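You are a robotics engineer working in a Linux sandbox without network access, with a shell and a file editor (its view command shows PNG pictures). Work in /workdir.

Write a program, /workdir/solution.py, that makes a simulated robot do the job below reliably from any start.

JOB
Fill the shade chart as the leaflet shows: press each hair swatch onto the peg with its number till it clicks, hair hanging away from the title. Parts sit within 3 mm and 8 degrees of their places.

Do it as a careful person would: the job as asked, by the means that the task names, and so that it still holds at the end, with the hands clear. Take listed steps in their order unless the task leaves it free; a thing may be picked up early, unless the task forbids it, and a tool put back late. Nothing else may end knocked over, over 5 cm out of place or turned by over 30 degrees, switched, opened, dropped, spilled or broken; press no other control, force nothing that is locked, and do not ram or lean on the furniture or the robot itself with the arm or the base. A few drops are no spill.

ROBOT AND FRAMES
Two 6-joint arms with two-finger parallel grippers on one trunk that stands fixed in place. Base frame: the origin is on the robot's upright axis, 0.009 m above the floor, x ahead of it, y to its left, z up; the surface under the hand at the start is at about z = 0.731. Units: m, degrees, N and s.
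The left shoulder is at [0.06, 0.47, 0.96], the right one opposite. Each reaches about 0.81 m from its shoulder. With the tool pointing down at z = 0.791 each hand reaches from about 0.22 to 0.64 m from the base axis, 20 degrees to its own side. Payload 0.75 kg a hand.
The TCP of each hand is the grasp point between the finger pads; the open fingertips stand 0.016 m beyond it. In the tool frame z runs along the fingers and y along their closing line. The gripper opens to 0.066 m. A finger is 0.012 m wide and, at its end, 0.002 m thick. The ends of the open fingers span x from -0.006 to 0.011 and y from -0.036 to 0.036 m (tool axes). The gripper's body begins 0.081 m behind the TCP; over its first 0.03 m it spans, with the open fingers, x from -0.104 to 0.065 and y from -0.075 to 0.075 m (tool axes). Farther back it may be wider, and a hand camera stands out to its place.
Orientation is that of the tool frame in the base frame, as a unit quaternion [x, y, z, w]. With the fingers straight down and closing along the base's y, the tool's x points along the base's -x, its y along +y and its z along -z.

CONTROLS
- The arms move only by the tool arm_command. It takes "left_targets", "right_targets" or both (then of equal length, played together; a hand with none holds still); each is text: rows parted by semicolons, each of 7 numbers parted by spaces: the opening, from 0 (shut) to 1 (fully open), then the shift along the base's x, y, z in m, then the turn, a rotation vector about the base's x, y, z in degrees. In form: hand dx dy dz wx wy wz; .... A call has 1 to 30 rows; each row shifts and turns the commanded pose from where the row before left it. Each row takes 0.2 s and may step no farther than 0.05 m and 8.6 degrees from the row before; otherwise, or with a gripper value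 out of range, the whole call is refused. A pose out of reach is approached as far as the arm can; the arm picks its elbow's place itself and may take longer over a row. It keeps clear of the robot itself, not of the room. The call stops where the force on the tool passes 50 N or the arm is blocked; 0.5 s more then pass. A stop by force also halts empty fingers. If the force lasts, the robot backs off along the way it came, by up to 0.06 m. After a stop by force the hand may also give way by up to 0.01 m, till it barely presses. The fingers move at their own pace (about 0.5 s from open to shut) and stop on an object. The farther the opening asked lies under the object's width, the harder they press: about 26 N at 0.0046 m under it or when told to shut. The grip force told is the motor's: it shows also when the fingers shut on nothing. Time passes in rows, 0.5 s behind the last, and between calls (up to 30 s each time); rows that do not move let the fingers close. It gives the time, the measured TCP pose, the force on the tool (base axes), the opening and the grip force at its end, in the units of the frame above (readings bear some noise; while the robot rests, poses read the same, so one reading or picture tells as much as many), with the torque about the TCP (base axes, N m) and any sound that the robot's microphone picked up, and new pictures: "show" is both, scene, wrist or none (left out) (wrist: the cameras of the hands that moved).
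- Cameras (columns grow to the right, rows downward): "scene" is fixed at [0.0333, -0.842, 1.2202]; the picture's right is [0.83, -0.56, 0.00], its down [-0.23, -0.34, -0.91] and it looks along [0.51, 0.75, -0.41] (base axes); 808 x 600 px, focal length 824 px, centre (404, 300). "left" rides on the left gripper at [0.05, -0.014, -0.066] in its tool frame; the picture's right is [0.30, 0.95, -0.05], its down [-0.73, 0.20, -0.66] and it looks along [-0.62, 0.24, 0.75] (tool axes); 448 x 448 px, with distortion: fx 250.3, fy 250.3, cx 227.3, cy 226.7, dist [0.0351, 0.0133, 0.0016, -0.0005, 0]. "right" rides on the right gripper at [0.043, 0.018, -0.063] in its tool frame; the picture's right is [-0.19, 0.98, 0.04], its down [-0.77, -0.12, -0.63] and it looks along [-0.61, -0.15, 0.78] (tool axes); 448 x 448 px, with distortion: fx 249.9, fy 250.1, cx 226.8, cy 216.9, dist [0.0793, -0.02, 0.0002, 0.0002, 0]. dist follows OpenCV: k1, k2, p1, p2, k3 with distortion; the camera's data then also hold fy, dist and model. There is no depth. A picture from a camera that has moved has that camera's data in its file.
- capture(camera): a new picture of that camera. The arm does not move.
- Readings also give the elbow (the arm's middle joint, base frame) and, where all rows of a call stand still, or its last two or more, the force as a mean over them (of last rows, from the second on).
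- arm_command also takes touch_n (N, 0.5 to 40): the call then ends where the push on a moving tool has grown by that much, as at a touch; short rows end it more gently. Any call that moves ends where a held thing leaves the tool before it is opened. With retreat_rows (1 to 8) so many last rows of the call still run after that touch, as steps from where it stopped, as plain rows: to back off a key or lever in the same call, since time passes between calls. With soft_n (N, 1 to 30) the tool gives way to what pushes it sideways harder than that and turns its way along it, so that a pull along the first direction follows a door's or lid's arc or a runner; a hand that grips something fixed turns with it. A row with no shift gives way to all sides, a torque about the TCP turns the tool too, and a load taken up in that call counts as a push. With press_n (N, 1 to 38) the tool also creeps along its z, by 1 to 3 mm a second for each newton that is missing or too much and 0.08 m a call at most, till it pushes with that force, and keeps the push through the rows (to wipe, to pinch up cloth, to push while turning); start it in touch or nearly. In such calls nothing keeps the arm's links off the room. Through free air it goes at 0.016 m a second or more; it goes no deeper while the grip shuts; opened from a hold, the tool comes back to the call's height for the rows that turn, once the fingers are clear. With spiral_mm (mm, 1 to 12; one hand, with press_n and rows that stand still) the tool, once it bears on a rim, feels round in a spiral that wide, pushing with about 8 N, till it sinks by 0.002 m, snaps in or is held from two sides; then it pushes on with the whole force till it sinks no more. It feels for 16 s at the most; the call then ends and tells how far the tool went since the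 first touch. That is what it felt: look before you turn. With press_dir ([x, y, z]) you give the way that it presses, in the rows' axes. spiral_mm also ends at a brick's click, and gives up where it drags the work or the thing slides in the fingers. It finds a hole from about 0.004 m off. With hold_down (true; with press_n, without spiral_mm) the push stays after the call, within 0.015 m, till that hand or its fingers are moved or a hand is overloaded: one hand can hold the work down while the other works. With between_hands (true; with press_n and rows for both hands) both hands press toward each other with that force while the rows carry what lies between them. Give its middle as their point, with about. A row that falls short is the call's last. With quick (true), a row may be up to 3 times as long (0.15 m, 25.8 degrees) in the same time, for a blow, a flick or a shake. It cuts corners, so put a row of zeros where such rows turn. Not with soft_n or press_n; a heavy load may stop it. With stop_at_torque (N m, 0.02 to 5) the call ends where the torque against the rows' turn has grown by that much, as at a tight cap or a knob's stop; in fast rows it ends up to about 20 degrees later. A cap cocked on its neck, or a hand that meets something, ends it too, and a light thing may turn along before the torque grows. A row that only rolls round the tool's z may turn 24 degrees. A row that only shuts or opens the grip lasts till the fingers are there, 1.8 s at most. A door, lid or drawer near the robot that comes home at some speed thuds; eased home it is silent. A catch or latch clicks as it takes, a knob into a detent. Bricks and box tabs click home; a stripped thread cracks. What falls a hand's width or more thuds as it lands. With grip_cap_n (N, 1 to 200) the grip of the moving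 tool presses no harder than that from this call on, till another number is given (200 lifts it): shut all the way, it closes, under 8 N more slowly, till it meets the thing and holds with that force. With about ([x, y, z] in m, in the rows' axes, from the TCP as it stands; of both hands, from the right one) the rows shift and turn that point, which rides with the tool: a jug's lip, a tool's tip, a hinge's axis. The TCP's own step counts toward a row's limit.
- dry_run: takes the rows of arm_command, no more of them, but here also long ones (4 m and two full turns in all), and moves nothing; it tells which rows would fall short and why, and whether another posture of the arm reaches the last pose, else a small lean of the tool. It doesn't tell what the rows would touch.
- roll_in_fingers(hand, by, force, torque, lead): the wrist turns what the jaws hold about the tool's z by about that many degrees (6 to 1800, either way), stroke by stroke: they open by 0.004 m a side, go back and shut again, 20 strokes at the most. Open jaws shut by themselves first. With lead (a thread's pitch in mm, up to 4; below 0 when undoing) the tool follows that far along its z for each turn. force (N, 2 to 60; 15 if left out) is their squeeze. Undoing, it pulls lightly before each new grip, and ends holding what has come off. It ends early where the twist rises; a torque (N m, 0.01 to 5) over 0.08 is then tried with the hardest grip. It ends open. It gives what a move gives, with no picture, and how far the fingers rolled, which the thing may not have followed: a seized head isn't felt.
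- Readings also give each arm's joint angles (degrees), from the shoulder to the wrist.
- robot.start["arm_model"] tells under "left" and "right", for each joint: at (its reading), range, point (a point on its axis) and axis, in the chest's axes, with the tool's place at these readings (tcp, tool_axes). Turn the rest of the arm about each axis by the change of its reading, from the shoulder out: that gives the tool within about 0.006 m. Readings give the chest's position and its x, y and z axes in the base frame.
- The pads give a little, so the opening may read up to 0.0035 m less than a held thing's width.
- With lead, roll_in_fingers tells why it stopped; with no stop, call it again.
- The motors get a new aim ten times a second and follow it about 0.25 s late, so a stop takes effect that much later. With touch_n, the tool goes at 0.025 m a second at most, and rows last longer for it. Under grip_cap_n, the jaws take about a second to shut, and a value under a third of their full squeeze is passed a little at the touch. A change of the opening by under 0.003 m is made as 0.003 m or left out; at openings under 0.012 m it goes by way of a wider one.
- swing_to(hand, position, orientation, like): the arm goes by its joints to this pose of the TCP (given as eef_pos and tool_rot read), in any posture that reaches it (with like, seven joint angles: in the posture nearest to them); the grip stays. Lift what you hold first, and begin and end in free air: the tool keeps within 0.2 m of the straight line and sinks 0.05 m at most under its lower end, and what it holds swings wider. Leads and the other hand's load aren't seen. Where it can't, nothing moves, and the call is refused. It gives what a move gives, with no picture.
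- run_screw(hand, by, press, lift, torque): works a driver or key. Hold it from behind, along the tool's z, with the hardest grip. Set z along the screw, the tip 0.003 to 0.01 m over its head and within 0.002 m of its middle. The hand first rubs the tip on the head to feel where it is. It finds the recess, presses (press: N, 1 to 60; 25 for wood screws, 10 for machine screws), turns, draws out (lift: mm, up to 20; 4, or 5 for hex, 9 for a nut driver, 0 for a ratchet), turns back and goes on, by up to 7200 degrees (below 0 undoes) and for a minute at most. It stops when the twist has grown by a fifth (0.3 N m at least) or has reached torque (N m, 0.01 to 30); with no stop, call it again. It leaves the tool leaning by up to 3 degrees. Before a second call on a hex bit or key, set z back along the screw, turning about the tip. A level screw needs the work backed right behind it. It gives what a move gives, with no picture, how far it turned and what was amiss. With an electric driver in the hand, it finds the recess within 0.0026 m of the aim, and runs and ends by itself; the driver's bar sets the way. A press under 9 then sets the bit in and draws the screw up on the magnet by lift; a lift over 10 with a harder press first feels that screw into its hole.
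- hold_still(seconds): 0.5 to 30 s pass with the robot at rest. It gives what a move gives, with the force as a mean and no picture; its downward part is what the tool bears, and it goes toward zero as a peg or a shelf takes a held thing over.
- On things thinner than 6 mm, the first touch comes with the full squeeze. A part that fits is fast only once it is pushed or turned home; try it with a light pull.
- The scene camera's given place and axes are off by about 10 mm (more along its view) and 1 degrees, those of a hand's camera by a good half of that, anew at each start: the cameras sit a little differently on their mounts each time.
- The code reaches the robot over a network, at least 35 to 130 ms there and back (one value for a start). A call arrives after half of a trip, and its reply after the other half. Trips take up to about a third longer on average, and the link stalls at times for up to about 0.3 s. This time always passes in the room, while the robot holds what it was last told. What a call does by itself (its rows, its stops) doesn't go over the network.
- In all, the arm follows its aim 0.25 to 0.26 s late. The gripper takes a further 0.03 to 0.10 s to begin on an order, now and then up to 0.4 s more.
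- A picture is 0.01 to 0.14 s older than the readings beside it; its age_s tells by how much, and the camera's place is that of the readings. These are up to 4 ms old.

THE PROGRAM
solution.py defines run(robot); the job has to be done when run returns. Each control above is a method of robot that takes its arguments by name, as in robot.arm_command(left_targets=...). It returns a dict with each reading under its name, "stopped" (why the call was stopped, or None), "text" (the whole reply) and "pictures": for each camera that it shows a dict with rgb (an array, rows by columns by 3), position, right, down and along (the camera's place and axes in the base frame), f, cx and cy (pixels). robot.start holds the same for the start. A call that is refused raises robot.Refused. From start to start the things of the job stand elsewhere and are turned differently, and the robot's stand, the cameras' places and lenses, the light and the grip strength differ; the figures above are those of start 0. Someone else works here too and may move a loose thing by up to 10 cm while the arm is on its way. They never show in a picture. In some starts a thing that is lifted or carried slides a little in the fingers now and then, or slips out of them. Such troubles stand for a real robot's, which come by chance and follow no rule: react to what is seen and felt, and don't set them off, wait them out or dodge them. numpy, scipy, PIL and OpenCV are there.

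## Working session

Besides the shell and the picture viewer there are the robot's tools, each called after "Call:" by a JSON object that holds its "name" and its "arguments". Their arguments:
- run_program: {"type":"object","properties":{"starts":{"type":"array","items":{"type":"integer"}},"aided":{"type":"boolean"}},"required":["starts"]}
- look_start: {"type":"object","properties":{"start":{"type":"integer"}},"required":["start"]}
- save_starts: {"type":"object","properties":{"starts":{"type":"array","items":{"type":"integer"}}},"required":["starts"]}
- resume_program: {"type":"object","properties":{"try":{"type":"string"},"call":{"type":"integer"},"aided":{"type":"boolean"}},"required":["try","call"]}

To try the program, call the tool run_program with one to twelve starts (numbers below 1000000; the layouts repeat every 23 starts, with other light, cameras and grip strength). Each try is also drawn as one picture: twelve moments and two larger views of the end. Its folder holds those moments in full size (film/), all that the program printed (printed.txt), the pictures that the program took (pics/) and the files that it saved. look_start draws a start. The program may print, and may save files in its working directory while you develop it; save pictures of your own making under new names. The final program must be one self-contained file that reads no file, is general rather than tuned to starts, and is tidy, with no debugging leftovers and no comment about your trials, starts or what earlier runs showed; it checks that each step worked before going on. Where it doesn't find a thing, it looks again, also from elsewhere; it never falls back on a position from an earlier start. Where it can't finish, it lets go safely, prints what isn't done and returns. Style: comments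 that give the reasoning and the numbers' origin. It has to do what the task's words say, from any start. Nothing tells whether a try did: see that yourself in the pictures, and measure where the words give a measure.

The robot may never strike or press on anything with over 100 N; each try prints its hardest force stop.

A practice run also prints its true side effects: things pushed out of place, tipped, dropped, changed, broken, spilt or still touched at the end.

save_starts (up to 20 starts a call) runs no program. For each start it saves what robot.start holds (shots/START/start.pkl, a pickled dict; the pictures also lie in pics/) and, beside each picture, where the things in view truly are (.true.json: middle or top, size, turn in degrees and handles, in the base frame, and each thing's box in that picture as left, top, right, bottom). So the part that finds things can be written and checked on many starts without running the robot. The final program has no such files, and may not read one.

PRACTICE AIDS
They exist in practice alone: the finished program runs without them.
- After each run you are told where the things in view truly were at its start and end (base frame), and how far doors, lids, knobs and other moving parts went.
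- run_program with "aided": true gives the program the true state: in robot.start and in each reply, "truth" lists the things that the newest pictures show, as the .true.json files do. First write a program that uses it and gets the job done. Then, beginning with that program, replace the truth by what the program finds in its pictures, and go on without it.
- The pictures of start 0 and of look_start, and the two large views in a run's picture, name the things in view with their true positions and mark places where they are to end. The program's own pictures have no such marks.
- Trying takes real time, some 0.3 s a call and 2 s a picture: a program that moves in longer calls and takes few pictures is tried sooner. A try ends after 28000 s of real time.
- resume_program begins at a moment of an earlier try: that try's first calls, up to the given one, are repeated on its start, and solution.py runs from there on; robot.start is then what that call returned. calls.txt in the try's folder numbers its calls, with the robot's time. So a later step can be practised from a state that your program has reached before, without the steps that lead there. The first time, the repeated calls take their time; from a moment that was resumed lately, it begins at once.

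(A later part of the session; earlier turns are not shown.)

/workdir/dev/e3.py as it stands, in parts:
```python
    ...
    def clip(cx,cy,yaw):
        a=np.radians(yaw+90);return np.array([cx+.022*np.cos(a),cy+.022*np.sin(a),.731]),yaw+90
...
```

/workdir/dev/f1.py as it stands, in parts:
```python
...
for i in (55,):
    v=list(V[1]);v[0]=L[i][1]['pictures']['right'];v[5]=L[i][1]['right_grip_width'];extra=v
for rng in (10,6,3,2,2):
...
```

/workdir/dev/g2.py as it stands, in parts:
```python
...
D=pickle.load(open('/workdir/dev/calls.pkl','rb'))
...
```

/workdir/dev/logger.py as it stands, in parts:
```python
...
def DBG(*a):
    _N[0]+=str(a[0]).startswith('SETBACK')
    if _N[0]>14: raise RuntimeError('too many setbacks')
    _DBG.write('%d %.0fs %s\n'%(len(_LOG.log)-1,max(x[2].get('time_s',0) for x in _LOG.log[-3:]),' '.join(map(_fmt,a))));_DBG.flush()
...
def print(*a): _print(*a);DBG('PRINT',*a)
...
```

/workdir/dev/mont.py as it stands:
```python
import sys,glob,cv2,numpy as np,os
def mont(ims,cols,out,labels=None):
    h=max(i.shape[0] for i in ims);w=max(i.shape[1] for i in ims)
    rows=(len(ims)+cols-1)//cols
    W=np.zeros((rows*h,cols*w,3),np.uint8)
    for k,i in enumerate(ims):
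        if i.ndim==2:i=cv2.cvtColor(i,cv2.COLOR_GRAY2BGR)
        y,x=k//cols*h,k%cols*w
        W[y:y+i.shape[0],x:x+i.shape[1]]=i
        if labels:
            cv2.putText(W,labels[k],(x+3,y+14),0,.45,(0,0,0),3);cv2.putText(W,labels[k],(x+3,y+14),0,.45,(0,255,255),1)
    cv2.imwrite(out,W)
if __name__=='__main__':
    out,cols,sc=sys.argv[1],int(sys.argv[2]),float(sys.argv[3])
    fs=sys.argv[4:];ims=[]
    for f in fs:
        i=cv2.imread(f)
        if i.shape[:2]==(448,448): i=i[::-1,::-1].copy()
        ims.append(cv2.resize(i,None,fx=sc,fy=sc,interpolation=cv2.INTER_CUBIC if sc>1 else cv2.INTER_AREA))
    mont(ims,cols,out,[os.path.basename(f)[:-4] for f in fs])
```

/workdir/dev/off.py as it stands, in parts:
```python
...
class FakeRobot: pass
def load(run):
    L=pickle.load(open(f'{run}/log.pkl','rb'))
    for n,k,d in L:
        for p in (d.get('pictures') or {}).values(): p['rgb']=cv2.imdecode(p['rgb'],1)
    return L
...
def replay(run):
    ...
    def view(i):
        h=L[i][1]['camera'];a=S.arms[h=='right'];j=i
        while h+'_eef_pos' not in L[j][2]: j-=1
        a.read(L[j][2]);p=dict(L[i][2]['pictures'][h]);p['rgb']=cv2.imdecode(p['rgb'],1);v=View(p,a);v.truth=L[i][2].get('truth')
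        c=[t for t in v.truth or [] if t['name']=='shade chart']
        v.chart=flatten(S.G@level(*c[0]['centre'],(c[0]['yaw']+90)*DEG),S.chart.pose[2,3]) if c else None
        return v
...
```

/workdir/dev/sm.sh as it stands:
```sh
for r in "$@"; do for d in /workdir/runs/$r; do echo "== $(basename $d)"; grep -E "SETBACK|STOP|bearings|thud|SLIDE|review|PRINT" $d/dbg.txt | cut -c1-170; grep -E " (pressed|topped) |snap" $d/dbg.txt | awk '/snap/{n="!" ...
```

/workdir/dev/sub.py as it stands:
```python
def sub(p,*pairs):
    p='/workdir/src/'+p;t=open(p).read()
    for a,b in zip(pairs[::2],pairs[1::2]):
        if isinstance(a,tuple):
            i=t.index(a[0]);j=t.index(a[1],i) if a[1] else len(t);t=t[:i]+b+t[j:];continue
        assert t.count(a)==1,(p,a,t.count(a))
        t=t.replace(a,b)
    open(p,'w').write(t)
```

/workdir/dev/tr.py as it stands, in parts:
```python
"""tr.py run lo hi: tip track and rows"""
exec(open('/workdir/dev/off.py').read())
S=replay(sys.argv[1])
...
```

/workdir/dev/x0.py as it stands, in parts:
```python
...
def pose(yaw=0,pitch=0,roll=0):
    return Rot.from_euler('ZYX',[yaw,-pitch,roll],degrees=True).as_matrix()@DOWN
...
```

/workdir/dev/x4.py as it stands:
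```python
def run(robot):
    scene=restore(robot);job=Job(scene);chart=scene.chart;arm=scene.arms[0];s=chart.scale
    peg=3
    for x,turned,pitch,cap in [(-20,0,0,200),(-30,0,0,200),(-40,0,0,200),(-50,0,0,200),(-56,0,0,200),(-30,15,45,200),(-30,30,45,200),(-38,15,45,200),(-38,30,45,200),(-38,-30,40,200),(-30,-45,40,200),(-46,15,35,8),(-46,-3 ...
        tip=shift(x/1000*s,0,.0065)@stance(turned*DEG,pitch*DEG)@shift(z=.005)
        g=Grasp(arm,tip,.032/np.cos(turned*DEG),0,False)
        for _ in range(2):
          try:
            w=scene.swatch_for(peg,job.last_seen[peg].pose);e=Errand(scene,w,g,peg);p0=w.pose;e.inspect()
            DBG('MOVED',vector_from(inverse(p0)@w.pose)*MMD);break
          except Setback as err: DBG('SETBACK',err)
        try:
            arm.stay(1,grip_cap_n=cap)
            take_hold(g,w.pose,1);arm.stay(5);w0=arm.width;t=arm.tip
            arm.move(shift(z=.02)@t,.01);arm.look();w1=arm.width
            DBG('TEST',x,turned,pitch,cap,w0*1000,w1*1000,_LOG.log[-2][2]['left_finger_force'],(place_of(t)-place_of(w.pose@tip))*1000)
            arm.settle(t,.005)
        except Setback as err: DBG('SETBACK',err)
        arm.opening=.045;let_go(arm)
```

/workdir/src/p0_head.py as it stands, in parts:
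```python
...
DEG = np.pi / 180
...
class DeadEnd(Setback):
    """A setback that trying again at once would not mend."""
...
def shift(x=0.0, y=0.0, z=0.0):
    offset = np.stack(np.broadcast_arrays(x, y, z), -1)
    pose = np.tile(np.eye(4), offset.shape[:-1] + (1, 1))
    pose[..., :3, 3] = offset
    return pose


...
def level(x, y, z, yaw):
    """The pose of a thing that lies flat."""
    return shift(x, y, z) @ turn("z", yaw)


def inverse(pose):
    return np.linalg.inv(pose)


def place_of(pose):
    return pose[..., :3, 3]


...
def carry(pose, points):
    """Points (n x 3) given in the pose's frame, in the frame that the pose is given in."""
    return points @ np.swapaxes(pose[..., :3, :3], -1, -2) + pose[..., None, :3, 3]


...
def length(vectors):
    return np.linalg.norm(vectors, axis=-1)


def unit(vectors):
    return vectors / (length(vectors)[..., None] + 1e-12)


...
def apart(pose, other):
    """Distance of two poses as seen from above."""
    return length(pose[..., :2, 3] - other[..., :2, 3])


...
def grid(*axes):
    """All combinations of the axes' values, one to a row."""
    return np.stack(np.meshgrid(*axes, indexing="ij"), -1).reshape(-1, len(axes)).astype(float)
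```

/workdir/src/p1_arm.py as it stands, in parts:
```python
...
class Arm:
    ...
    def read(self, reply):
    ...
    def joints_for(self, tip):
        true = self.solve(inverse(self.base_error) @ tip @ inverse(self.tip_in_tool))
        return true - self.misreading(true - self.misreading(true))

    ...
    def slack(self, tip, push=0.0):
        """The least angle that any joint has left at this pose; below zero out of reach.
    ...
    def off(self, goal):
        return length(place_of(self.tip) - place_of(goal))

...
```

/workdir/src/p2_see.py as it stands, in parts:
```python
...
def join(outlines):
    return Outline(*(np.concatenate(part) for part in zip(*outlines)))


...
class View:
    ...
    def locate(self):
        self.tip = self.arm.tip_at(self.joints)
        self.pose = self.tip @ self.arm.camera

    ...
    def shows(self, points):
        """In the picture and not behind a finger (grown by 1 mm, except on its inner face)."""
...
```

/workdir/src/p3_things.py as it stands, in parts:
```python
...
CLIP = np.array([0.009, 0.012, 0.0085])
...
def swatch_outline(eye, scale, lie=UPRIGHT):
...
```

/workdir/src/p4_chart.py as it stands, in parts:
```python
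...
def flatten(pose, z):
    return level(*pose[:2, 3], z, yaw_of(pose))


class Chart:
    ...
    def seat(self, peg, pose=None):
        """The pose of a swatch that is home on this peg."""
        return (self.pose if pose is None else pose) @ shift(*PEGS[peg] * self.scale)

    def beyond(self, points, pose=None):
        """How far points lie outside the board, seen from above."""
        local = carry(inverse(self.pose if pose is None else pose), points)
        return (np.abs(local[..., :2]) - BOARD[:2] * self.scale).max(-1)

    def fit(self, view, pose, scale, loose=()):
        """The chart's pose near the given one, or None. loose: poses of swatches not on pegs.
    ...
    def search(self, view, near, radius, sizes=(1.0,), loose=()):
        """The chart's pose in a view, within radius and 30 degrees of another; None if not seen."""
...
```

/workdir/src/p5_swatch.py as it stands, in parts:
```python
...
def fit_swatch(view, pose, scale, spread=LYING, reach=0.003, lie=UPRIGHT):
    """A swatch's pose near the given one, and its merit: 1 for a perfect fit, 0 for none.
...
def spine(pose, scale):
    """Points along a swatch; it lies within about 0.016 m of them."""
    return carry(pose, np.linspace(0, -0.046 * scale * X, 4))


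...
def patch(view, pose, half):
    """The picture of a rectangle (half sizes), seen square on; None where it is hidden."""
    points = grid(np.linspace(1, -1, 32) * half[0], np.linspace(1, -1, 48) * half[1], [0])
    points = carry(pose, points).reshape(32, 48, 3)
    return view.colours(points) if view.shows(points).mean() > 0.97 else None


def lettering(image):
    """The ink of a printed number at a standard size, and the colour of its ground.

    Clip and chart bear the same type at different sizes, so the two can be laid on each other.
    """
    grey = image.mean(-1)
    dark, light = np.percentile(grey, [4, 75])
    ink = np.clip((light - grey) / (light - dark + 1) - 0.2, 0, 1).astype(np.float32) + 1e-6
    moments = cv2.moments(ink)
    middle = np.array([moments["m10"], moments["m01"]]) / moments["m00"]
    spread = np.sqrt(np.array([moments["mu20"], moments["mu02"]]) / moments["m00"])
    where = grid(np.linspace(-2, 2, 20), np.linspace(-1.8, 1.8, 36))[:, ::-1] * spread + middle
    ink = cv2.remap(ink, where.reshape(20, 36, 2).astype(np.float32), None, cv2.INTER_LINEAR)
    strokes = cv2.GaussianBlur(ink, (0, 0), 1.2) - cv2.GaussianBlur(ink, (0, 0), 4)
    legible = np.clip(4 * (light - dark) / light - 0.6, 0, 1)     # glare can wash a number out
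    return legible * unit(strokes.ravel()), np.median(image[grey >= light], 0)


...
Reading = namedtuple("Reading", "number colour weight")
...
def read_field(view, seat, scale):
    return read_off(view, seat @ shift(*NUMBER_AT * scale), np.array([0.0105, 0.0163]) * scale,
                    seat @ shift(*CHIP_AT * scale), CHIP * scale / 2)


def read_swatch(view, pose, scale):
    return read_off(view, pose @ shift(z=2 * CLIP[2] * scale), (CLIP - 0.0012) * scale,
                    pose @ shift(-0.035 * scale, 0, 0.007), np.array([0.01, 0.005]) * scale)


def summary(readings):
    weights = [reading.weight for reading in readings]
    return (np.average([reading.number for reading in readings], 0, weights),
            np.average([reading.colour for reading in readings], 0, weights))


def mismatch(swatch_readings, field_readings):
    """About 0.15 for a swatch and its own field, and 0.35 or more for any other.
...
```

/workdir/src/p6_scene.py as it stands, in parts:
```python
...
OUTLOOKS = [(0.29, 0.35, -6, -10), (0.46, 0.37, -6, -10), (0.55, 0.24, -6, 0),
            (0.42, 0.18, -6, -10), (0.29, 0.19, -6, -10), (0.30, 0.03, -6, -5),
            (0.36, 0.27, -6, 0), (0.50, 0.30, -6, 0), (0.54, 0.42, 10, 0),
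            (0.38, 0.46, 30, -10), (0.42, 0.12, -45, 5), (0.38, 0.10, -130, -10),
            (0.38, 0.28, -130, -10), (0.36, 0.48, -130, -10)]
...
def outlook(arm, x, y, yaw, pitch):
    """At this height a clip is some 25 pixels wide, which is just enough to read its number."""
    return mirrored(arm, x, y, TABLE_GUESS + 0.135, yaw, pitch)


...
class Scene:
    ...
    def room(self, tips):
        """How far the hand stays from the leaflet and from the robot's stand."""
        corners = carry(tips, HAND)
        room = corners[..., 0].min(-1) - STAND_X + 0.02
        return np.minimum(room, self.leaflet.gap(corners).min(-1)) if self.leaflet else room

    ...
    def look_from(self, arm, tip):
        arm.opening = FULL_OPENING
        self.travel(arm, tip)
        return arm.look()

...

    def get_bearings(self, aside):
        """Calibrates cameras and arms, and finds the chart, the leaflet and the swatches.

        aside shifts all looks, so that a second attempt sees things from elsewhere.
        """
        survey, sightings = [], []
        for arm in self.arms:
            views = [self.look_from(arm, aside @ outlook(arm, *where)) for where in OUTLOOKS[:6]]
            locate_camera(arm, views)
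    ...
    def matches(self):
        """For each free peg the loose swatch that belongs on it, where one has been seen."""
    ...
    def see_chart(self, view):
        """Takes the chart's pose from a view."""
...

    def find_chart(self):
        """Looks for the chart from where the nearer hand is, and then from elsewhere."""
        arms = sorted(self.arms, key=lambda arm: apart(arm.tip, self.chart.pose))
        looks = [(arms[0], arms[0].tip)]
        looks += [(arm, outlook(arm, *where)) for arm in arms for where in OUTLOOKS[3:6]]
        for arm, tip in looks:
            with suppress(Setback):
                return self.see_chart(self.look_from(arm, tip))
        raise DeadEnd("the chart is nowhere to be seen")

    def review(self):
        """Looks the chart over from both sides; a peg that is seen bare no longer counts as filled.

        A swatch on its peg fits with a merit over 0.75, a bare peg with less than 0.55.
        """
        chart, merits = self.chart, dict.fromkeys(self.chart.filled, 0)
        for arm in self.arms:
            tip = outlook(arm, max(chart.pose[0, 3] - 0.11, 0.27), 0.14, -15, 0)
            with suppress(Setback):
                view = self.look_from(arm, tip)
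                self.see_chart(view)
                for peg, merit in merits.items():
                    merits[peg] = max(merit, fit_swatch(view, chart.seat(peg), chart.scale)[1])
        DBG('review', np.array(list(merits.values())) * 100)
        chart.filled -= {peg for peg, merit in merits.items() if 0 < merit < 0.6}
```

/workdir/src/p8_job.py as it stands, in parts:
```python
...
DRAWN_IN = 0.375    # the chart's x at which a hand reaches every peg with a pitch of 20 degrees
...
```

View /workdir/v/m.png

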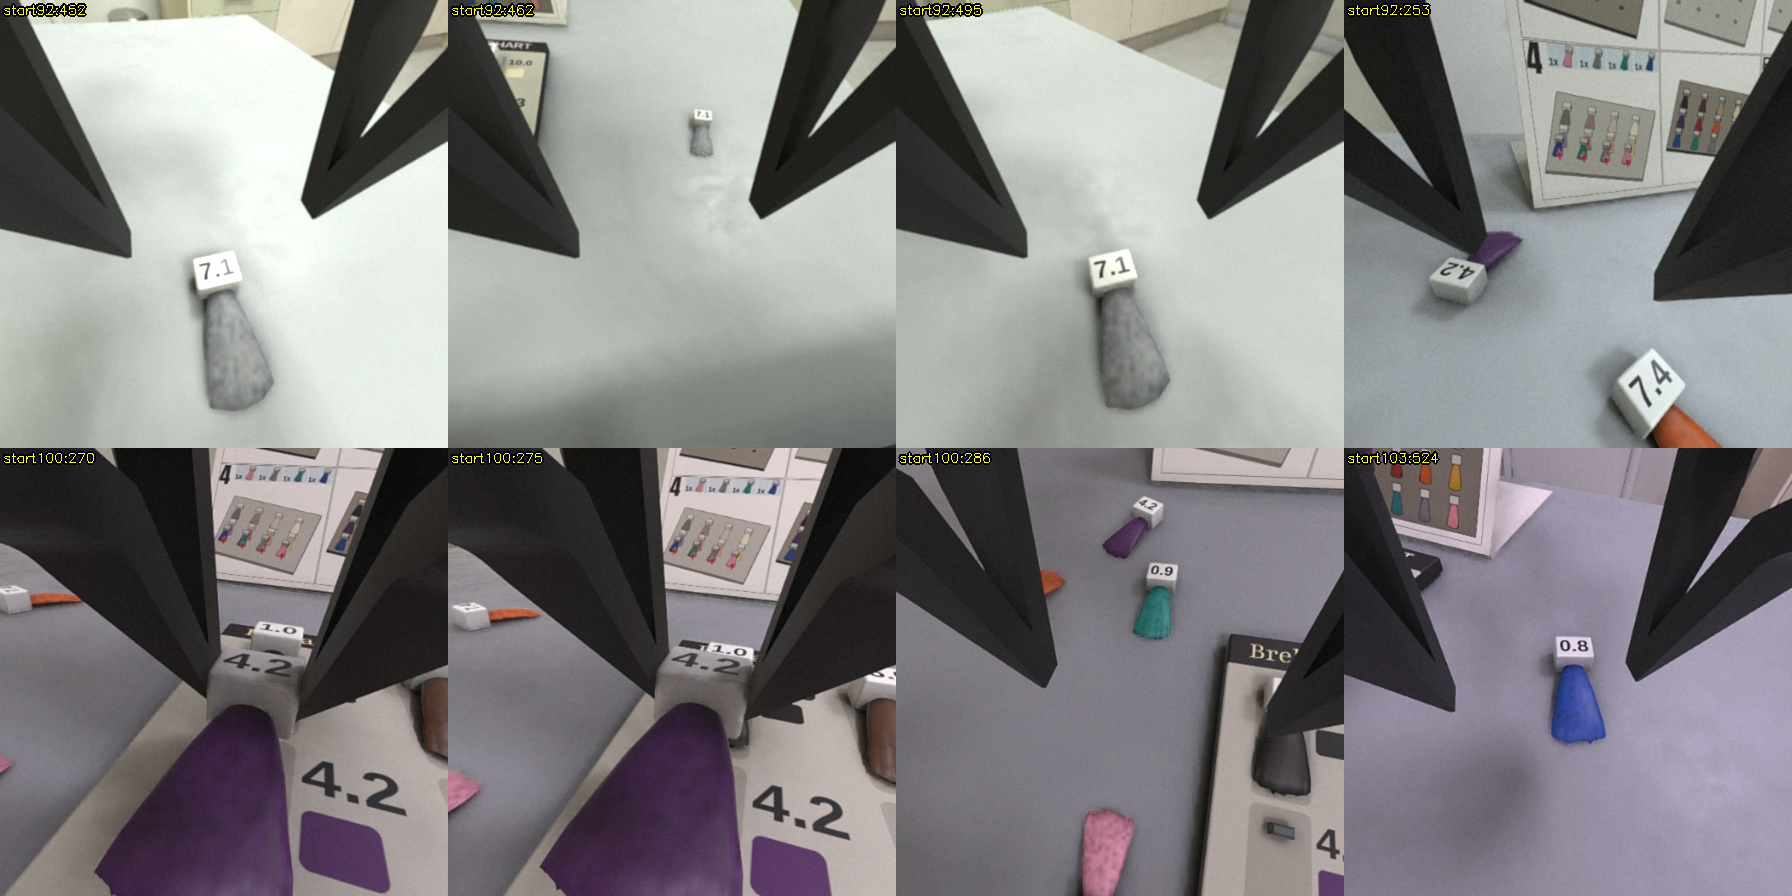

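```bash
cd /workdir && cat > dev/r5.py <<'E'
exec(open('/workdir/dev/off.py').read())
import re
ims=[];lab=[];D=[]
for run in sorted(glob.glob('/workdir/runs/032_*')):
    S=replay(run.split('/')[-1]);sc=S.chart.scale;N=unit(np.array([summary(f)[0] for f in S.fields]))
    for l in open(run+'/dbg.txt'):
        m=re.search(r'PLAN (\d+) \S+ <(\S+) (\S+) (\S+) (\S+)d>',l)
        if m: peg=int(m[1]);p0=level(*[float(x)/1000 for x in m.groups()[1:4]],float(m[5])*DEG)
        m=re.match(r'(\d+) \S+ +inspect (\S+)',l)
        if m:
            v=S.view(int(m[1]));p,me=fit_swatch(v,p0,sc);p=flatten(p,p0[2,3])
            P=patch(v,p@shift(z=2*CLIP[2]*sc),(CLIP-.0012)*sc)
            if P is None: continue
            r=read_swatch(v,p,sc);n=N@lettering(P)[0]
            D.append((P,N,peg))
            if n[peg]<.72 or n.argmax()!=peg:
                print(run[-8:],m[1],peg,m[2],round(me,2),round(n[peg],2),n.argmax(),round(n.max(),2),r and np.array([mismatch(r,f) for f in S.fields]))
                ims.append(cv2.resize(P[...,::-1].astype(np.uint8),None,fx=5,fy=5));lab.append(run[-3:]+':'+m[1])
pickle.dump(D,open('/workdir/dev/patches.pkl','wb'));print(len(D))
mont(ims,6,'/workdir/v/m.png',lab)
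E
python3 dev/r5.py
```

```text
start100 196 2 1.25 0.83 0.0 0 0.0 [0.93 0.76 0.64 0.78 0.97 1.   1.04 0.98 1.29 1.31 0.8  0.77]
start100 299 4 1.66 0.12 0.0 0 0.0 [1.21 1.15 0.77 0.64 1.12 1.33 1.37 1.26 1.24 1.25 0.8  0.76]
start101 135 2 1.37 0.89 0.65 2 0.65 [0.8  0.72 0.2  0.5  0.82 0.97 0.95 0.72 1.15 1.16 0.56 0.56]
start102 270 7 1.41 0.93 0.61 7 0.61 [0.95 0.68 0.67 0.89 1.01 0.71 0.43 0.3  1.4  1.33 0.83 0.83]
start102 379 10 1.21 0.83 0.07 2 0.25 [0.91 0.79 0.56 0.66 0.73 1.08 1.21 1.01 0.98 1.01 0.51 0.65]
start103 164 1 1.72 0.25 0.0 0 0.0 [1.22 1.11 0.75 0.6  1.08 1.32 1.34 1.21 1.23 1.25 0.78 0.75]
start103 217 2 1.79 0.17 0.0 0 0.0 [1.16 1.05 0.7  0.58 1.03 1.28 1.31 1.18 1.2  1.23 0.73 0.72]
start103 346 5 1.41 0.92 0.14 2 0.44 [0.92 0.8  0.88 1.18 0.91 0.5  0.85 0.96 1.56 1.71 1.09 1.04]
start103 409 7 1.39 0.94 0.16 2 0.44 [1.19 1.06 0.97 1.23 1.36 1.02 0.65 0.62 1.88 1.83 1.25 1.3 ]
_start92 111 0 1.58 0.05 0.0 0 0.0 [1.22 1.14 0.76 0.62 1.1  1.32 1.38 1.23 1.25 1.24 0.79 0.76]
_start92 126 0 1.71 0.14 0.0 0 0.0 [1.15 1.08 0.7  0.58 1.05 1.28 1.34 1.19 1.22 1.21 0.73 0.72]
_start92 432 9 1.37 0.9 -0.04 4 0.24 [1.03 1.19 1.08 1.13 1.02 1.58 1.67 1.49 0.96 0.66 0.94 1.26]
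_start92 452 10 1.22 0.8 0.19 2 0.49 [0.88 0.78 0.38 0.58 0.73 1.09 1.28 0.96 0.95 0.96 0.5  0.53]
_start92 495 10 1.26 0.77 0.44 2 0.66 [0.64 0.64 0.37 0.67 0.6  0.99 1.14 0.87 0.88 0.87 0.4  0.58]
_start93 173 3 1.22 0.86 0.0 0 0.0 [1.13 1.   0.62 0.59 1.08 1.17 1.1  1.01 1.37 1.37 0.8  0.73]
_start94 348 7 1.72 0.11 0.0 0 0.0 []
_start94 350 7 1.45 0.97 0.21 2 0.52 [1.13 0.91 0.8  1.08 1.31 0.94 0.66 0.48 1.82 1.78 1.09 1.11]
_start95 111 0 1.39 0.92 0.53 1 0.6 [0.25 0.5  0.82 1.02 0.59 0.93 1.24 1.19 0.93 1.03 0.73 0.89]
_start95 457 9 1.67 0.98 0.83 8 0.85 [0.96 1.04 1.01 1.04 1.01 1.42 1.83 1.44 0.54 0.18 0.96 1.  ]
_start96 256 5 1.47 0.79 0.83 8 0.83 [0.95 0.56 1.01 1.16 0.95 0.19 0.67 0.74 1.24 1.37 1.17 0.81]
_start96 429 9 1.71 0.21 0.0 0 0.0 [1.31 1.2  0.82 0.68 1.17 1.34 1.32 1.19 1.28 1.27 0.86 0.79]
_start97 341 7 1.52 0.96 0.47 2 0.68 [1.06 0.82 0.68 0.93 1.18 0.84 0.62 0.34 1.62 1.52 1.02 1.  ]
_start97 451 9 1.59 0.94 0.79 5 0.81 [0.85 0.85 0.81 0.89 0.88 1.14 1.41 1.11 0.55 0.24 0.78 0.83]
_start98 388 11 1.21 0.86 0.28 2 0.49 []
_start99 243 5 1.29 0.93 0.12 2 0.44 []
230
```

View /workdir/v/m.png

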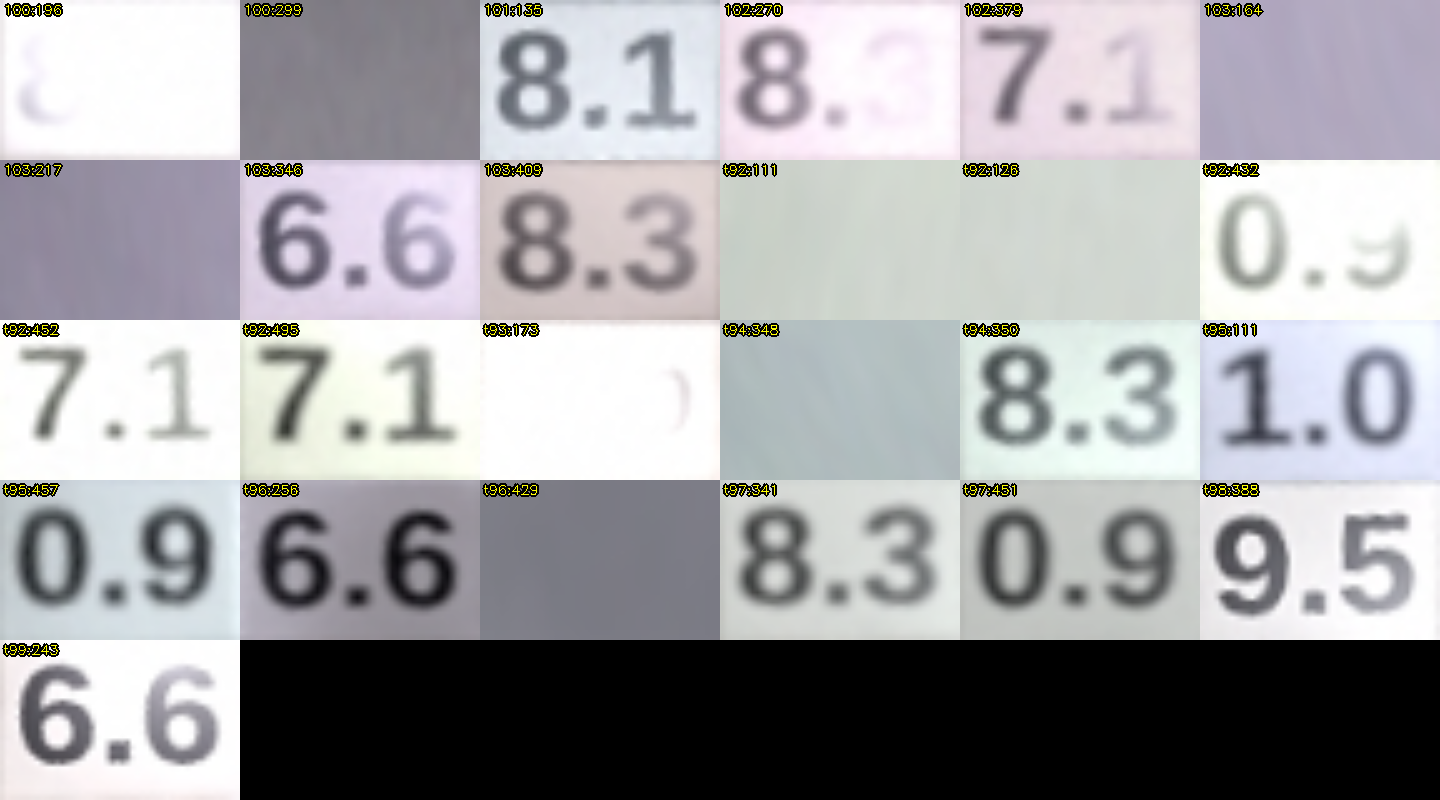

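```bash
cd /workdir && cat > dev/r6.py <<'E'
"""collects patches: fields, far and close looks"""
exec(open('/workdir/dev/off.py').read())
import re
def raw(view, number, number_half, colour, colour_half):
    printed, coloured = patch(view, number, number_half), patch(view, colour, colour_half)
    if printed is None or coloured is None: return []
    ray = place_of(view.pose) - place_of(number)
    return [(printed,np.median(coloured,(0,1)),ray[2]/length(ray)**3)]
OUT=[]
for run in sorted(glob.glob('/workdir/runs/032_*')+glob.glob('/workdir/runs/027_*')):
    S=replay(run.split('/')[-1]);sc=S.chart.scale;M=S.matches();lines=open(run+'/dbg.txt').readlines()
    keep=read_off;read_off=raw
    nb=int([l for l in lines if ' bearings' in l and 'SETB' not in l][0].split()[0])
    V=[S.view(i) for i in S.caps if i<=nb]
    F=[sum((read_field(v,S.chart.seat(k),sc) for v in V),[]) for k in range(12)]
    far=[];close=[]
    for k,w in M.items():
        for v in V:
            if not v.shows(spine(w.pose,sc)).all() or length(place_of(v.pose)-place_of(w.pose))>.4: continue
            p,me=fit_swatch(v,w.pose,sc)
            if me>.75: far+=[(k,r) for r in read_swatch(v,flatten(p,w.pose[2,3]),sc)]
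    for l in lines if '032' in run else []:
        m=re.search(r'PLAN (\d+) \S+ <(\S+) (\S+) (\S+) (\S+)d>',l)
        if m: peg=int(m[1]);p0=level(*[float(x)/1000 for x in m.groups()[1:4]],float(m[5])*DEG)
        m=re.match(r'(\d+) \S+ +inspect (\S+)',l)
        if m:
            v=S.view(int(m[1]));p,me=fit_swatch(v,p0,sc)
            if me>.6: close+=[(peg,r) for r in read_swatch(v,flatten(p,p0[2,3]),sc)]
    read_off=keep;OUT.append((F,far,close))
pickle.dump(OUT,open('/workdir/dev/patches.pkl','wb'))
E
python3 dev/r6.py; cat > dev/r7.py <<'E'
exec(open('/workdir/dev/off.py').read())
OUT=pickle.load(open('/workdir/dev/patches.pkl','rb'))
def make(mode,cut=.2,top=1,pc=96):
  def L(image):
    grey = image.mean(-1)
    light=np.percentile(grey,75);depth=light-grey
    if mode==0: ends=[np.percentile(depth,96)]*2
    else: ends=[np.percentile(h,pc) for h in np.hsplit(depth,2)]
    full=np.interp(np.linspace(0,1,48),[.25,.75] if mode<2 else [.35,.65],ends)
    ink = np.clip(depth / (np.maximum(full,0) + 1) - cut, 0, top).astype(np.float32) + 1e-6
    moments = cv2.moments(ink)
    middle = np.array([moments["m10"], moments["m01"]]) / moments["m00"]
    spread = np.sqrt(np.array([moments["mu20"], moments["mu02"]]) / moments["m00"])
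    where = grid(np.linspace(-2, 2, 20), np.linspace(-1.8, 1.8, 36))[:, ::-1] * spread + middle
    ink = cv2.remap(ink, where.reshape(20, 36, 2).astype(np.float32), None, cv2.INTER_LINEAR)
    strokes = cv2.GaussianBlur(ink, (0, 0), 1.2) - cv2.GaussianBlur(ink, (0, 0), 4)
    legible = np.clip(4 * min(ends) / light - 0.6, 0, 1)
    return legible * unit(strokes.ravel()), np.median(image[grey >= light], 0)
  return L
for args in [(0,),(0,.2,.5),(1,),(1,.2,.5),(1,.2,.4),(1,.3,.3),(2,.2,.5),(1,.2,.5,98)]:
    L=make(*args);SO=L(np.pad(np.zeros((12, 26, 1)), [(10, 10), (11, 11), (0, 0)],constant_values=200))[0]
    def R(r):
        s,w=L(r[0]);return Reading(s,r[1]/w,(0.05+s@s)*r[2])
    out=[[],[]]
    for F,*sets in OUT:
        F=[[Reading(*summary([R(r) for r in f]),1)] for f in F]
        for o,rs in zip(out,sets):
            for k,r in rs:
                r=R(r);c=np.array([mismatch([r],f) for f in F]);n=[r.number@unit(f[0].number) for f in F]
                if r.number@r.number>.25: o.append([n[k],np.delete(c,k).min()-c[k],r.number@SO-max(.6,*n)])
    print(args,*[(len(o),np.percentile(np.array(o)[:,0],[1,5,25,50]),np.percentile(np.array(o)[:,1],[0,1,5,50]),round(float(np.array(o)[:,2].max()),2)) for o in out])
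E
python3 dev/r7.py
```

```text
Traceback (most recent call last):
  File "/workdir/dev/r7.py", line 31, in <module>
    print(args,*[(len(o),np.percentile(np.array(o)[:,0],[1,5,25,50]),np.percentile(np.array(o)[:,1],[0,1,5,50]),round(float(np.array(o)[:,2].max()),2)) for o in out])
                                       ~~~~~~~~~~~^^^^^
IndexError: too many indices for array: array is 1-dimensional, but 2 were indexed
```

```bash
cd /workdir && sed -i "s/;M=S.matches();/;S.loose=[Swatch(p,m,UPRIGHT,[Reading(*r,30.)]) for p,m,r in pickle.load(open(run+'\/cal.pkl','rb'))[5]];M=S.matches();/" dev/r6.py && python3 dev/r6.py && python3 dev/r7.py
```

```text
(0,) (702, array([0.25, 0.58, 0.89, 0.95]), array([-0.44,  0.07,  0.18,  0.38]), -0.1) (210, array([0.14, 0.71, 0.93, 0.96]), array([-0.12,  0.03,  0.22,  0.39]), 0.0)
(0, 0.2, 0.5) (702, array([0.34, 0.64, 0.93, 0.97]), array([-0.42,  0.09,  0.18,  0.36]), -0.08) (210, array([0.29, 0.83, 0.96, 0.98]), array([0.05, 0.08, 0.24, 0.38]), 0.0)
(1,) (686, array([0.46, 0.62, 0.92, 0.97]), array([-0.45,  0.12,  0.19,  0.38]), -0.09) (207, array([0.56, 0.87, 0.95, 0.98]), array([0.12, 0.17, 0.26, 0.39]), -0.23)
(1, 0.2, 0.5) (686, array([0.48, 0.61, 0.93, 0.97]), array([-0.44,  0.13,  0.19,  0.36]), -0.08) (207, array([0.6 , 0.89, 0.96, 0.98]), array([0.11, 0.21, 0.26, 0.38]), -0.23)
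(1, 0.2, 0.4) (686, array([0.48, 0.61, 0.93, 0.97]), array([-0.45,  0.13,  0.18,  0.36]), -0.08) (207, array([0.63, 0.89, 0.95, 0.98]), array([0.11, 0.19, 0.25, 0.37]), -0.18)
(1, 0.3, 0.3) (686, array([0.46, 0.62, 0.93, 0.97]), array([-0.43,  0.14,  0.19,  0.37]), -0.06) (207, array([0.61, 0.89, 0.96, 0.98]), array([0.12, 0.22, 0.26, 0.38]), -0.23)
(2, 0.2, 0.5) (686, array([0.48, 0.61, 0.93, 0.97]), array([-0.45,  0.13,  0.19,  0.36]), -0.08) (207, array([0.62, 0.89, 0.96, 0.98]), array([0.11, 0.21, 0.26, 0.38]), -0.23)
(1, 0.2, 0.5, 98) (698, array([0.41, 0.65, 0.93, 0.97]), array([-0.43,  0.13,  0.2 ,  0.37]), -0.07) (207, array([0.62, 0.91, 0.96, 0.98]), array([0.12, 0.22, 0.26, 0.39]), -0.23)
```

```bash
cd /workdir && cp -r src src_bak7 && python3 - <<'E'
exec(open('/workdir/dev/sub.py').read())
sub('p5_swatch.py',('    dark, light = np.percentile(grey','    moments = cv2'),'''    light = np.percentile(grey, 75)
    # Glare fades a number from one side, so each half is measured by its own darkest ink.
    depths = [max(light - np.percentile(half, 2), 1) for half in np.hsplit(grey, 2)]
    depth = np.interp(np.linspace(0, 1, grey.shape[1]), [0.25, 0.75], depths)
    ink = np.clip((light - grey) / depth - 0.2, 0, 0.5).astype(np.float32) + 1e-6
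''',
'''    legible = np.clip(4 * (light - dark) / light - 0.6, 0, 1)     # glare can wash a number out
''','''    legible = np.interp(min(depths) / (light + 1), [0.15, 0.4], [0, 1])     # or washes it out
''')
sub('p6_scene.py',('    def find_chart(self)',None),'''    def find_chart(self):
        """Looks for the chart from where the nearer hand is, and then from elsewhere.

        A hand over 0.1 m off the board would see only a sliver of it, too little for a sure fit.
        """
        arms = sorted(self.arms, key=lambda arm: apart(arm.tip, self.chart.pose))
        looks = [(arm, outlook(arm, *where)) for arm in arms for where in OUTLOOKS[3:6]]
        if self.chart.beyond(place_of(arms[0].tip)[None])[0] < 0.1:
            looks.insert(0, (arms[0], arms[0].tip))
        for arm, tip in looks:
            with suppress(Setback):
                return self.see_chart(self.look_from(arm, tip))
        raise DeadEnd("the chart is nowhere to be seen")

    def review(self):
        """Looks the chart over; a peg that is seen bare no longer counts as filled.

        A swatch on its peg fits with a merit over 0.75, a bare peg with less than 0.55. The fingers
        hide some pegs in each look, so the hands pan on till every swatch has been seen.
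        """
        chart, merits = self.chart, dict.fromkeys(self.chart.filled, 0)
        x, y = chart.pose[:2, 3]
        for yaw, arm in itertools.product((-20, -45, 0), self.arms):
            if all(merit > 0.6 for merit in merits.values()):
                break
            tip = outlook(arm, max(x - 0.13, 0.27), 0.12 + arm.sign * y / 2, yaw, 0)
            with suppress(Setback):
                view = self.look_from(arm, tip)
                self.see_chart(view)
                for peg, merit in merits.items():
                    merits[peg] = max(merit, fit_swatch(view, chart.seat(peg), chart.scale)[1])
        DBG('review', np.array(list(merits.values())) * 100)
        chart.filled -= {peg for peg, merit in merits.items() if 0 < merit < 0.6}


''')
E
cat > dev/r8.py <<'E'
"""coverage of review looks"""
exec(open('/workdir/dev/off.py').read())
for run in sorted(glob.glob('/workdir/runs/032_*')):
    S=replay(run.split('/')[-1]);ch=S.chart;sc=ch.scale;home=ch.pose
    V={v.arm:v for v in map(S.view,S.caps[-2:])};o=[]
    for pose,n in ((shift(-.012)@home,12),(shift(DRAWN_IN-home[0,3])@home,8)):
        ch.pose=pose;x,y=pose[:2,3];left=set(range(n));sl=[];rm=[];k=[]
        for yaw, arm in itertools.product((-20, -45, 0), S.arms):
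            tip = outlook(arm, max(x - 0.13, 0.27), 0.12 + arm.sign * y / 2, yaw, 0)
            sl.append(arm.slack(tip)/DEG);rm.append(S.room(tip))
            v=V[arm];v.joints=arm.joints_for(tip);v.locate()
            for peg in list(left):
                p=ch.seat(peg);ol=swatch_outline(place_of(inverse(p)@v.pose),sc);seen=v.shows(carry(p,ol.points));hair=ol.points[:,0]<-.011*sc
                if seen[~hair].mean()>.6 and seen[hair].mean()>.25: left.discard(peg)
            k.append(len(left))
        o.append((k,round(float(min(sl)),1),round(float(min(rm)),3)))
    print(run[-8:],o)
E
python3 dev/r8.py; python3 dev/r4.py | grep '^[0-9]* [01] '; cat dev/b3.py
```

```text
start100 [([5, 1, 0, 0, 0, 0], 34.5, 0.134), ([3, 0, 0, 0, 0, 0], 43.0, 0.001)]
start101 [([3, 1, 0, 0, 0, 0], 36.1, 0.113), ([1, 0, 0, 0, 0, 0], 40.4, 0.001)]
start102 [([4, 1, 0, 0, 0, 0], 37.8, 0.107), ([3, 1, 0, 0, 0, 0], 39.4, 0.001)]
start103 [([3, 1, 0, 0, 0, 0], 33.0, 0.122), ([3, 1, 0, 0, 0, 0], 39.1, 0.001)]
_start92 [([6, 1, 0, 0, 0, 0], 31.1, 0.123), ([4, 0, 0, 0, 0, 0], 41.8, 0.001)]
_start93 [([4, 1, 1, 0, 0, 0], 33.7, 0.122), ([3, 1, 0, 0, 0, 0], 41.0, 0.001)]
_start94 [([4, 1, 0, 0, 0, 0], 36.6, 0.118), ([3, 1, 0, 0, 0, 0], 42.3, 0.001)]
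_start95 [([4, 1, 1, 0, 0, 0], 36.0, 0.123), ([4, 0, 0, 0, 0, 0], 43.8, 0.001)]
_start96 [([4, 1, 0, 0, 0, 0], 40.4, 0.097), ([3, 0, 0, 0, 0, 0], 42.3, 0.001)]
_start97 [([5, 1, 0, 0, 0, 0], 35.0, 0.126), ([3, 0, 0, 0, 0, 0], 40.8, 0.001)]
_start98 [([5, 0, 0, 0, 0, 0], 34.7, 0.137), ([3, 0, 0, 0, 0, 0], 43.2, 0.001)]
_start99 [([5, 1, 0, 0, 0, 0], 38.0, 0.106), ([3, 0, 0, 0, 0, 0], 42.1, 0.001)]
38 0 0.87 0.64 True [0.49 0.45 1.  ] 1.08
38 1 0.75 0.95 True [0.99 0.61 1.  ] 1.71
44 0 0.86 0.63 True [0.48 0.45 1.  ] 1.06
44 1 0.75 0.9 True [0.99 0.61 1.  ] 1.67
52 0 0.78 0.66 True [0.9  0.55 1.  ] 0.0
52 1 0.77 0.89 True [0.98 0.61 1.  ] 1.66
64 0 0.82 0.77 True [0.99 0.6  1.  ] 0.0
64 1 0.77 0.76 True [0.99 0.61 1.  ] 1.54
75 0 0.87 0.71 True [0.49 0.45 1.  ] 1.14
75 1 0.76 0.92 True [0.98 0.62 1.  ] 1.68
85 0 0.86 0.65 True [0.47 0.44 1.  ] 1.09
85 1 0.78 0.92 True [0.98 0.6  1.  ] 1.7
95 0 0.77 0.7 True [0.28 0.34 1.  ] 1.09
95 1 0.79 0.91 True [0.99 0.62 1.  ] 1.69
"""sightings: recall and ghosts"""
exec(open('/workdir/dev/b1.py').read().split("_so=")[0])
tot=np.zeros(4)
for run in RUNS[int(sys.argv[1])::2]:
    S=replay(run);sc=S.chart.scale;ch=S.chart;n=np.zeros(4);t=time.time();k=0
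    for i in S.caps[:170:5]:
        v=S.view(i)
        if v.chart is not None: ch.pose=v.chart
        if v.width<.06: continue
        P=np.array(tposes(S,v)+[shift(9)]);eye,axis=place_of(v.pose),v.pose[:3,2]
        mid=eye+axis*(eye[2]-ch.table)/max(-axis[2],.6);k+=1
        ch.filled={p for p in range(12) if apart(P,ch.seat(p)).min()<.008}
        F=S.sightings(v,mid,.19,True);hit=set()
        for w in F:
            m,f=w.merit,w.pose;li=[UPRIGHT,ON_BACK,*ON_SIDES].index(w.lie)
            j=apart(P,f).argmin()
            if apart(P[j],f)<.006 and abs(yaw_of(inverse(f)@P[j]))<10*DEG and not li: hit.add(j)
            elif spacing(P,f,sc).min()<.015:
                if spacing(P,f,sc).argmin() not in hit: n[2]+=1;print('  overlap',run,i,round(m,2),place_of(f),tilt_of(f)/DEG,li)
            else: n[3]+=1;print('  ghost',run,i,round(m,2),place_of(f),tilt_of(f)/DEG,li)
        for j,p in enumerate(P[:-1]):
            if p[2,3]<ch.table+.008 and length(place_of(p)-eye)<.3 and np.abs(place_of(p)-mid)[:2].max()<.18 and v.shows(carry(p,swatch_outline(5*Z,sc).points)).all(): n[0]+=1;n[1]+=j in hit
    print(run,n,'%.1fs/view'%((time.time()-t)/k),flush=True);tot+=n
print(tot)
```

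```bash
cd /workdir && sed -i 's/max(x - 0.13, 0.27)/max(x - 0.13, 0.29)/' src/p6_scene.py dev/r8.py && python3 dev/r8.py | cut -c40- && (timeout 540 python3 dev/b3.py 0 > /tmp/b0 & timeout 540 python3 dev/b3.py 1 > /tmp/b1; wait; cat /tmp/b0 /tmp/b1)
```

```text
134), ([3, 0, 0, 0, 0, 0], 44.0, 0.021)]
113), ([3, 1, 0, 0, 0, 0], 41.3, 0.021)]
107), ([3, 1, 0, 0, 0, 0], 40.4, 0.021)]
122), ([3, 1, 0, 0, 0, 0], 40.0, 0.021)]
123), ([5, 1, 0, 0, 0, 0], 42.5, 0.021)]
122), ([3, 1, 0, 0, 0, 0], 41.9, 0.021)]
118), ([3, 1, 0, 0, 0, 0], 43.3, 0.021)]
123), ([4, 0, 0, 0, 0, 0], 44.8, 0.021)]
097), ([3, 0, 0, 0, 0, 0], 43.3, 0.021)]
126), ([3, 1, 0, 0, 0, 0], 41.8, 0.021)]
137), ([3, 0, 0, 0, 0, 0], 44.3, 0.021)]
106), ([3, 1, 0, 0, 0, 0], 43.1, 0.021)]
016_start0 [5. 5. 0. 0.] 4.5s/view
016_start2 [10. 10.  0.  0.] 4.0s/view
019_start1 [7. 7. 0. 0.] 5.0s/view
  ghost 019_start3 44 1.19 [ 0.63 -0.15  0.75] 0.0 3
019_start3 [7. 7. 0. 1.] 4.3s/view
019_start7 [6. 6. 0. 0.] 4.6s/view
025_start23 [7. 7. 0. 0.] 6.1s/view
  ghost 016_start11 54 1.22 [ 0.69 -0.03  0.74] 0.0 0
  ghost 016_start11 54 1.21 [ 0.65 -0.01  0.75] 29.514055237092997 0
016_start11 [15. 15.  0.  2.] 4.5s/view
016_start29 [10. 10.  0.  0.] 4.1s/view
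019_start27 [8. 8. 0. 0.] 5.4s/view
019_start5 [8. 8. 0. 0.] 4.8s/view
  ghost 025_start10 13 1.2 [0.55 0.25 0.74] 0.0 3
025_start10 [7. 7. 0. 1.] 5.0s/view
025_start25 [9. 9. 0. 0.] 4.7s/view
```

```bash
cd /workdir && cat > dev/r9.py <<'E'
import glob,re
for run in sorted(glob.glob('/workdir/runs/03[2-9]_*')+glob.glob('/workdir/runs/02[67]_*')):
    o=''
    for l in open(run+'/dbg.txt'):
        if 'SLIDE' in l: o+=' || %s %s:'%(l.split()[0],','.join(re.findall(r'\(0,(-?\d+)',l)));k=0
        m=re.search(r'slid \[([^\]]*)\]',l)
        if m: v=m[1].split();o+=(' ' if k%2==0 else '/')+'%.0f,%.1f'%(float(v[0]),float(v[2]));k+=1
        if 'SETBACK slide' in l: o+=' X'+''.join(re.findall(r'row (\d+) \((.)',l)[0]) if 'row' in l else ' X'
    print(run[14:],'||'.join(o.split('||')[2:]))
E
python3 dev/r9.py; python3 - <<'E'
exec(open('/workdir/dev/off.py').read())
for run,lo,hi in (('032_start103',465,468),('032_start103',490,493),('032_start95',386,390),('032_start92',385,389)):
    S=replay(run);print(run,S.chart.scale)
    for i in range(lo,hi+1):
        d=S.log[i][2]
        if 'right_eef_pos' not in d: continue
        for a in S.arms: a.read(d)
        print(i,*[(place_of(a.tip)-Z*S.chart.pose[2,3])*1000 for a in S.arms],d['left_wrist_force'],d['right_wrist_force'],d['left_finger_force'],d['right_finger_force'],d['right_grip_width'])
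E
```

```text
026_start34  469 -10,10: 2,0.0/-1,-0.5 2,-0.7/-2,-1.0
026_start46  449 10,10: -0,-0.5/1,-0.8 -1,-0.9/-0,-0.5 -1,-1.2/-1,-0.7
026_start50  463 10,10: 0,-0.4/2,-0.9 1,-0.7/1,-1.6 -0,-0.8/1,-1.5
026_start9  366 10,10: 0,-0.7/0,-1.7 -1,-0.9/-0,-1.9 -1,-0.9/-0,-2.2
027_start34  622 10,10: 3,-1.5/1,-1.5 X10r || 643 10,10: 3,-1.2/1,-1.2 2,-1.2/1,-2.1
027_start70  442 10,10: 2,-1.1/3,-0.6 1,-1.2/2,-1.0 1,-1.4/1,-1.4
027_start71  462 10,10: 2,-0.3/2,0.0 1,-0.6/0,0.0 0,-0.3/-1,-0.2
027_start72  533 10,10: 1,-0.5/1,-0.7 -0,-0.6/1,-1.1 0,-0.8/1,-1.9 || 737 10,10: -2,-1.5/-2,-0.0 -0,-1.5/-0,-0.0 -1,-1.6/-1,0.4 || 977 10,10: 2,-0.5/2,-0.3 1,-0.2/1,-0.4 1,-0.3/1,-0.8
027_start74  420 10,10: 2,-1.5/0,0.2 0,-1.4/-1,0.1 -0,-1.4/-0,-0.4
027_start75  646 10,10: -0,-0.6/0,-1.0 -1,-0.8/0,-1.7
027_start76  447 10,10: 2,-1.1/2,-1.4 1,-0.9/1,-1.4 0,-0.9/2,-2.2
027_start77 
032_start100  414 10,10: 0,-1.4/0,-0.1 1,-1.9/0,-0.9 1,-1.9/-0,-1.2
032_start101  313 10,10: 0,-0.1/2,-0.3 -0,-0.2/1,-0.6 -0,-0.4/0,-0.5
032_start102  301 10,10: 2,-0.8/2,-1.5 1,-0.7/2,-1.9 1,-0.9/2,-2.0
032_start103  452 10,10: 0,0.1/-0,-2.1 X11r || 475 10,10: 1,-1.0/1,-0.2 X9r || 500 10,10: 1,-0.8/3,0.0
032_start92  375 10,10: 0,-1.0/1,0.0 -1,-0.8/0,0.1 X15r
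032_start93  322 10,10: 4,-0.5/3,-0.4 2,-0.5/2,-1.0 3,-0.8/1,-1.2
032_start94  381 10,10: 1,-0.7/3,-0.8 0,-0.4/1,-0.9 0,-0.6/-0,-1.3
032_start95  375 10,10: 2,-1.4/3,-2.7 X10r || 397 10,10: 1,0.1/2,-0.7 1,-0.2/2,-1.1
032_start96  364 10,10: -0,-0.7/1,0.3 -0,-0.8/-0,-0.1 -0,-0.6/-0,-0.1
032_start97  381 10,10: 0,-0.8/0,-0.9 -2,-0.5/-1,-0.6 -1,-0.8/-1,-0.5
032_start98  301 10,10: 1,-0.4/2,0.2 1,-0.5/1,-0.1 -1,-0.3/1,-0.5
032_start99  332 10,10: 1,-0.9/2,-0.7 1,-1.2/2,-1.3 0,-1.3/1,-1.8
032_start103 1.0186873169540895
465 [285.88 180.64   1.94] [311.71 -45.08   3.99] [-4.1, 3.4, 8.0] [-3.7, -7.4, -0.1] 33.5 33.1 0.0122
466 [337.89 179.07   2.15] [364.07 -46.77   4.34] [-6.1, 7.0, 6.7] [-5.6, -7.7, 5.2] 33.2 33.0 0.0122
467 [368.24 176.92   2.52] [396.8  -43.52   9.53] [-0.3, -0.6, -1.2] [5.4, 7.0, -1.0] 32.7 25.5 0.0
468 [368.24 176.92   2.52] [396.8  -43.52   9.53] [0.0, 0.9, -1.2] [5.4, 6.7, -0.7] 32.6 25.9 0.0
032_start103 1.0186873169540895
490 [368.91 174.81   2.75] [392.62 -50.94   2.14] [-1.4, 0.6, 3.4] [-4.0, -4.6, -0.2] 33.2 33.0 0.0122
491 [401.85 176.27   2.99] [426.66 -49.89   2.28] [-5.6, 3.4, 2.4] [-0.9, -0.5, 0.8] 33.4 32.9 0.0122
492 [424.3  177.89   3.15] [454.   -47.55  12.53] [-1.0, 0.9, -2.9] [-0.4, -0.3, 1.2] 32.9 24.9 0.0
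493 [424.3  177.89   3.15] [454.74 -46.69  11.69] [-0.9, 0.2, -2.5] [7.0, 8.3, -0.3] 32.5 25.1 0.0
032_start95 0.9288098767190693
386 [331.53 106.7    3.1 ] [300.45 -97.7    4.18] [-4.1, 7.3, 1.9] [-4.4, -7.0, 2.5] 33.1 0.2 0.0245
387 [331.63 106.6    2.9 ] [301.04 -97.12   3.92] [-4.9, 5.3, 2.8] [-2.3, -3.8, 3.2] 32.9 32.7 0.0109
388 [380.31 107.79   3.33] [347.71 -95.92   4.4 ] [-7.4, 8.1, 4.5] [-5.1, -6.0, 5.0] 32.9 33.3 0.0109
389 [406.65 106.77   3.55] [378.41 -95.74  10.27] [-0.4, 0.1, -0.7] [-2.4, -3.3, -0.8] 33.1 23.2 0.0
390 [406.65 106.77   3.55] [378.41 -95.74  10.27] [-0.4, 1.2, -1.1] [-2.7, -3.4, -0.5] 32.7 22.9 0.0
032_start92 0.9463034560120438
385 [307.23  30.64   2.95] [ 307.11 -179.75    1.79] [-5.3, 8.4, 3.2] [-6.4, -7.1, 6.8] 26.2 26.7 0.0112
386 [356.54  30.44   3.14] [ 355.58 -179.85    2.  ] [-6.5, 9.3, 3.8] [-4.3, -4.6, 0.7] 27.0 27.1 0.0112
387 [407.71  30.82   3.24] [ 406.46 -179.74    2.1 ] [-1.1, 0.8, 1.8] [-4.4, -4.0, 0.2] 26.7 27.3 0.0112
388 [447.74  31.63   4.64] [ 453.14 -176.76    9.53] [1.6, -1.6, -0.6] [-1.5, -1.6, -0.5] 27.0 21.1 0.0
389 [447.74  31.63   4.64] [ 453.14 -176.76    9.53] [1.8, -0.3, -1.5] [-1.1, -0.6, -0.1] 27.0 21.1 0.0
```

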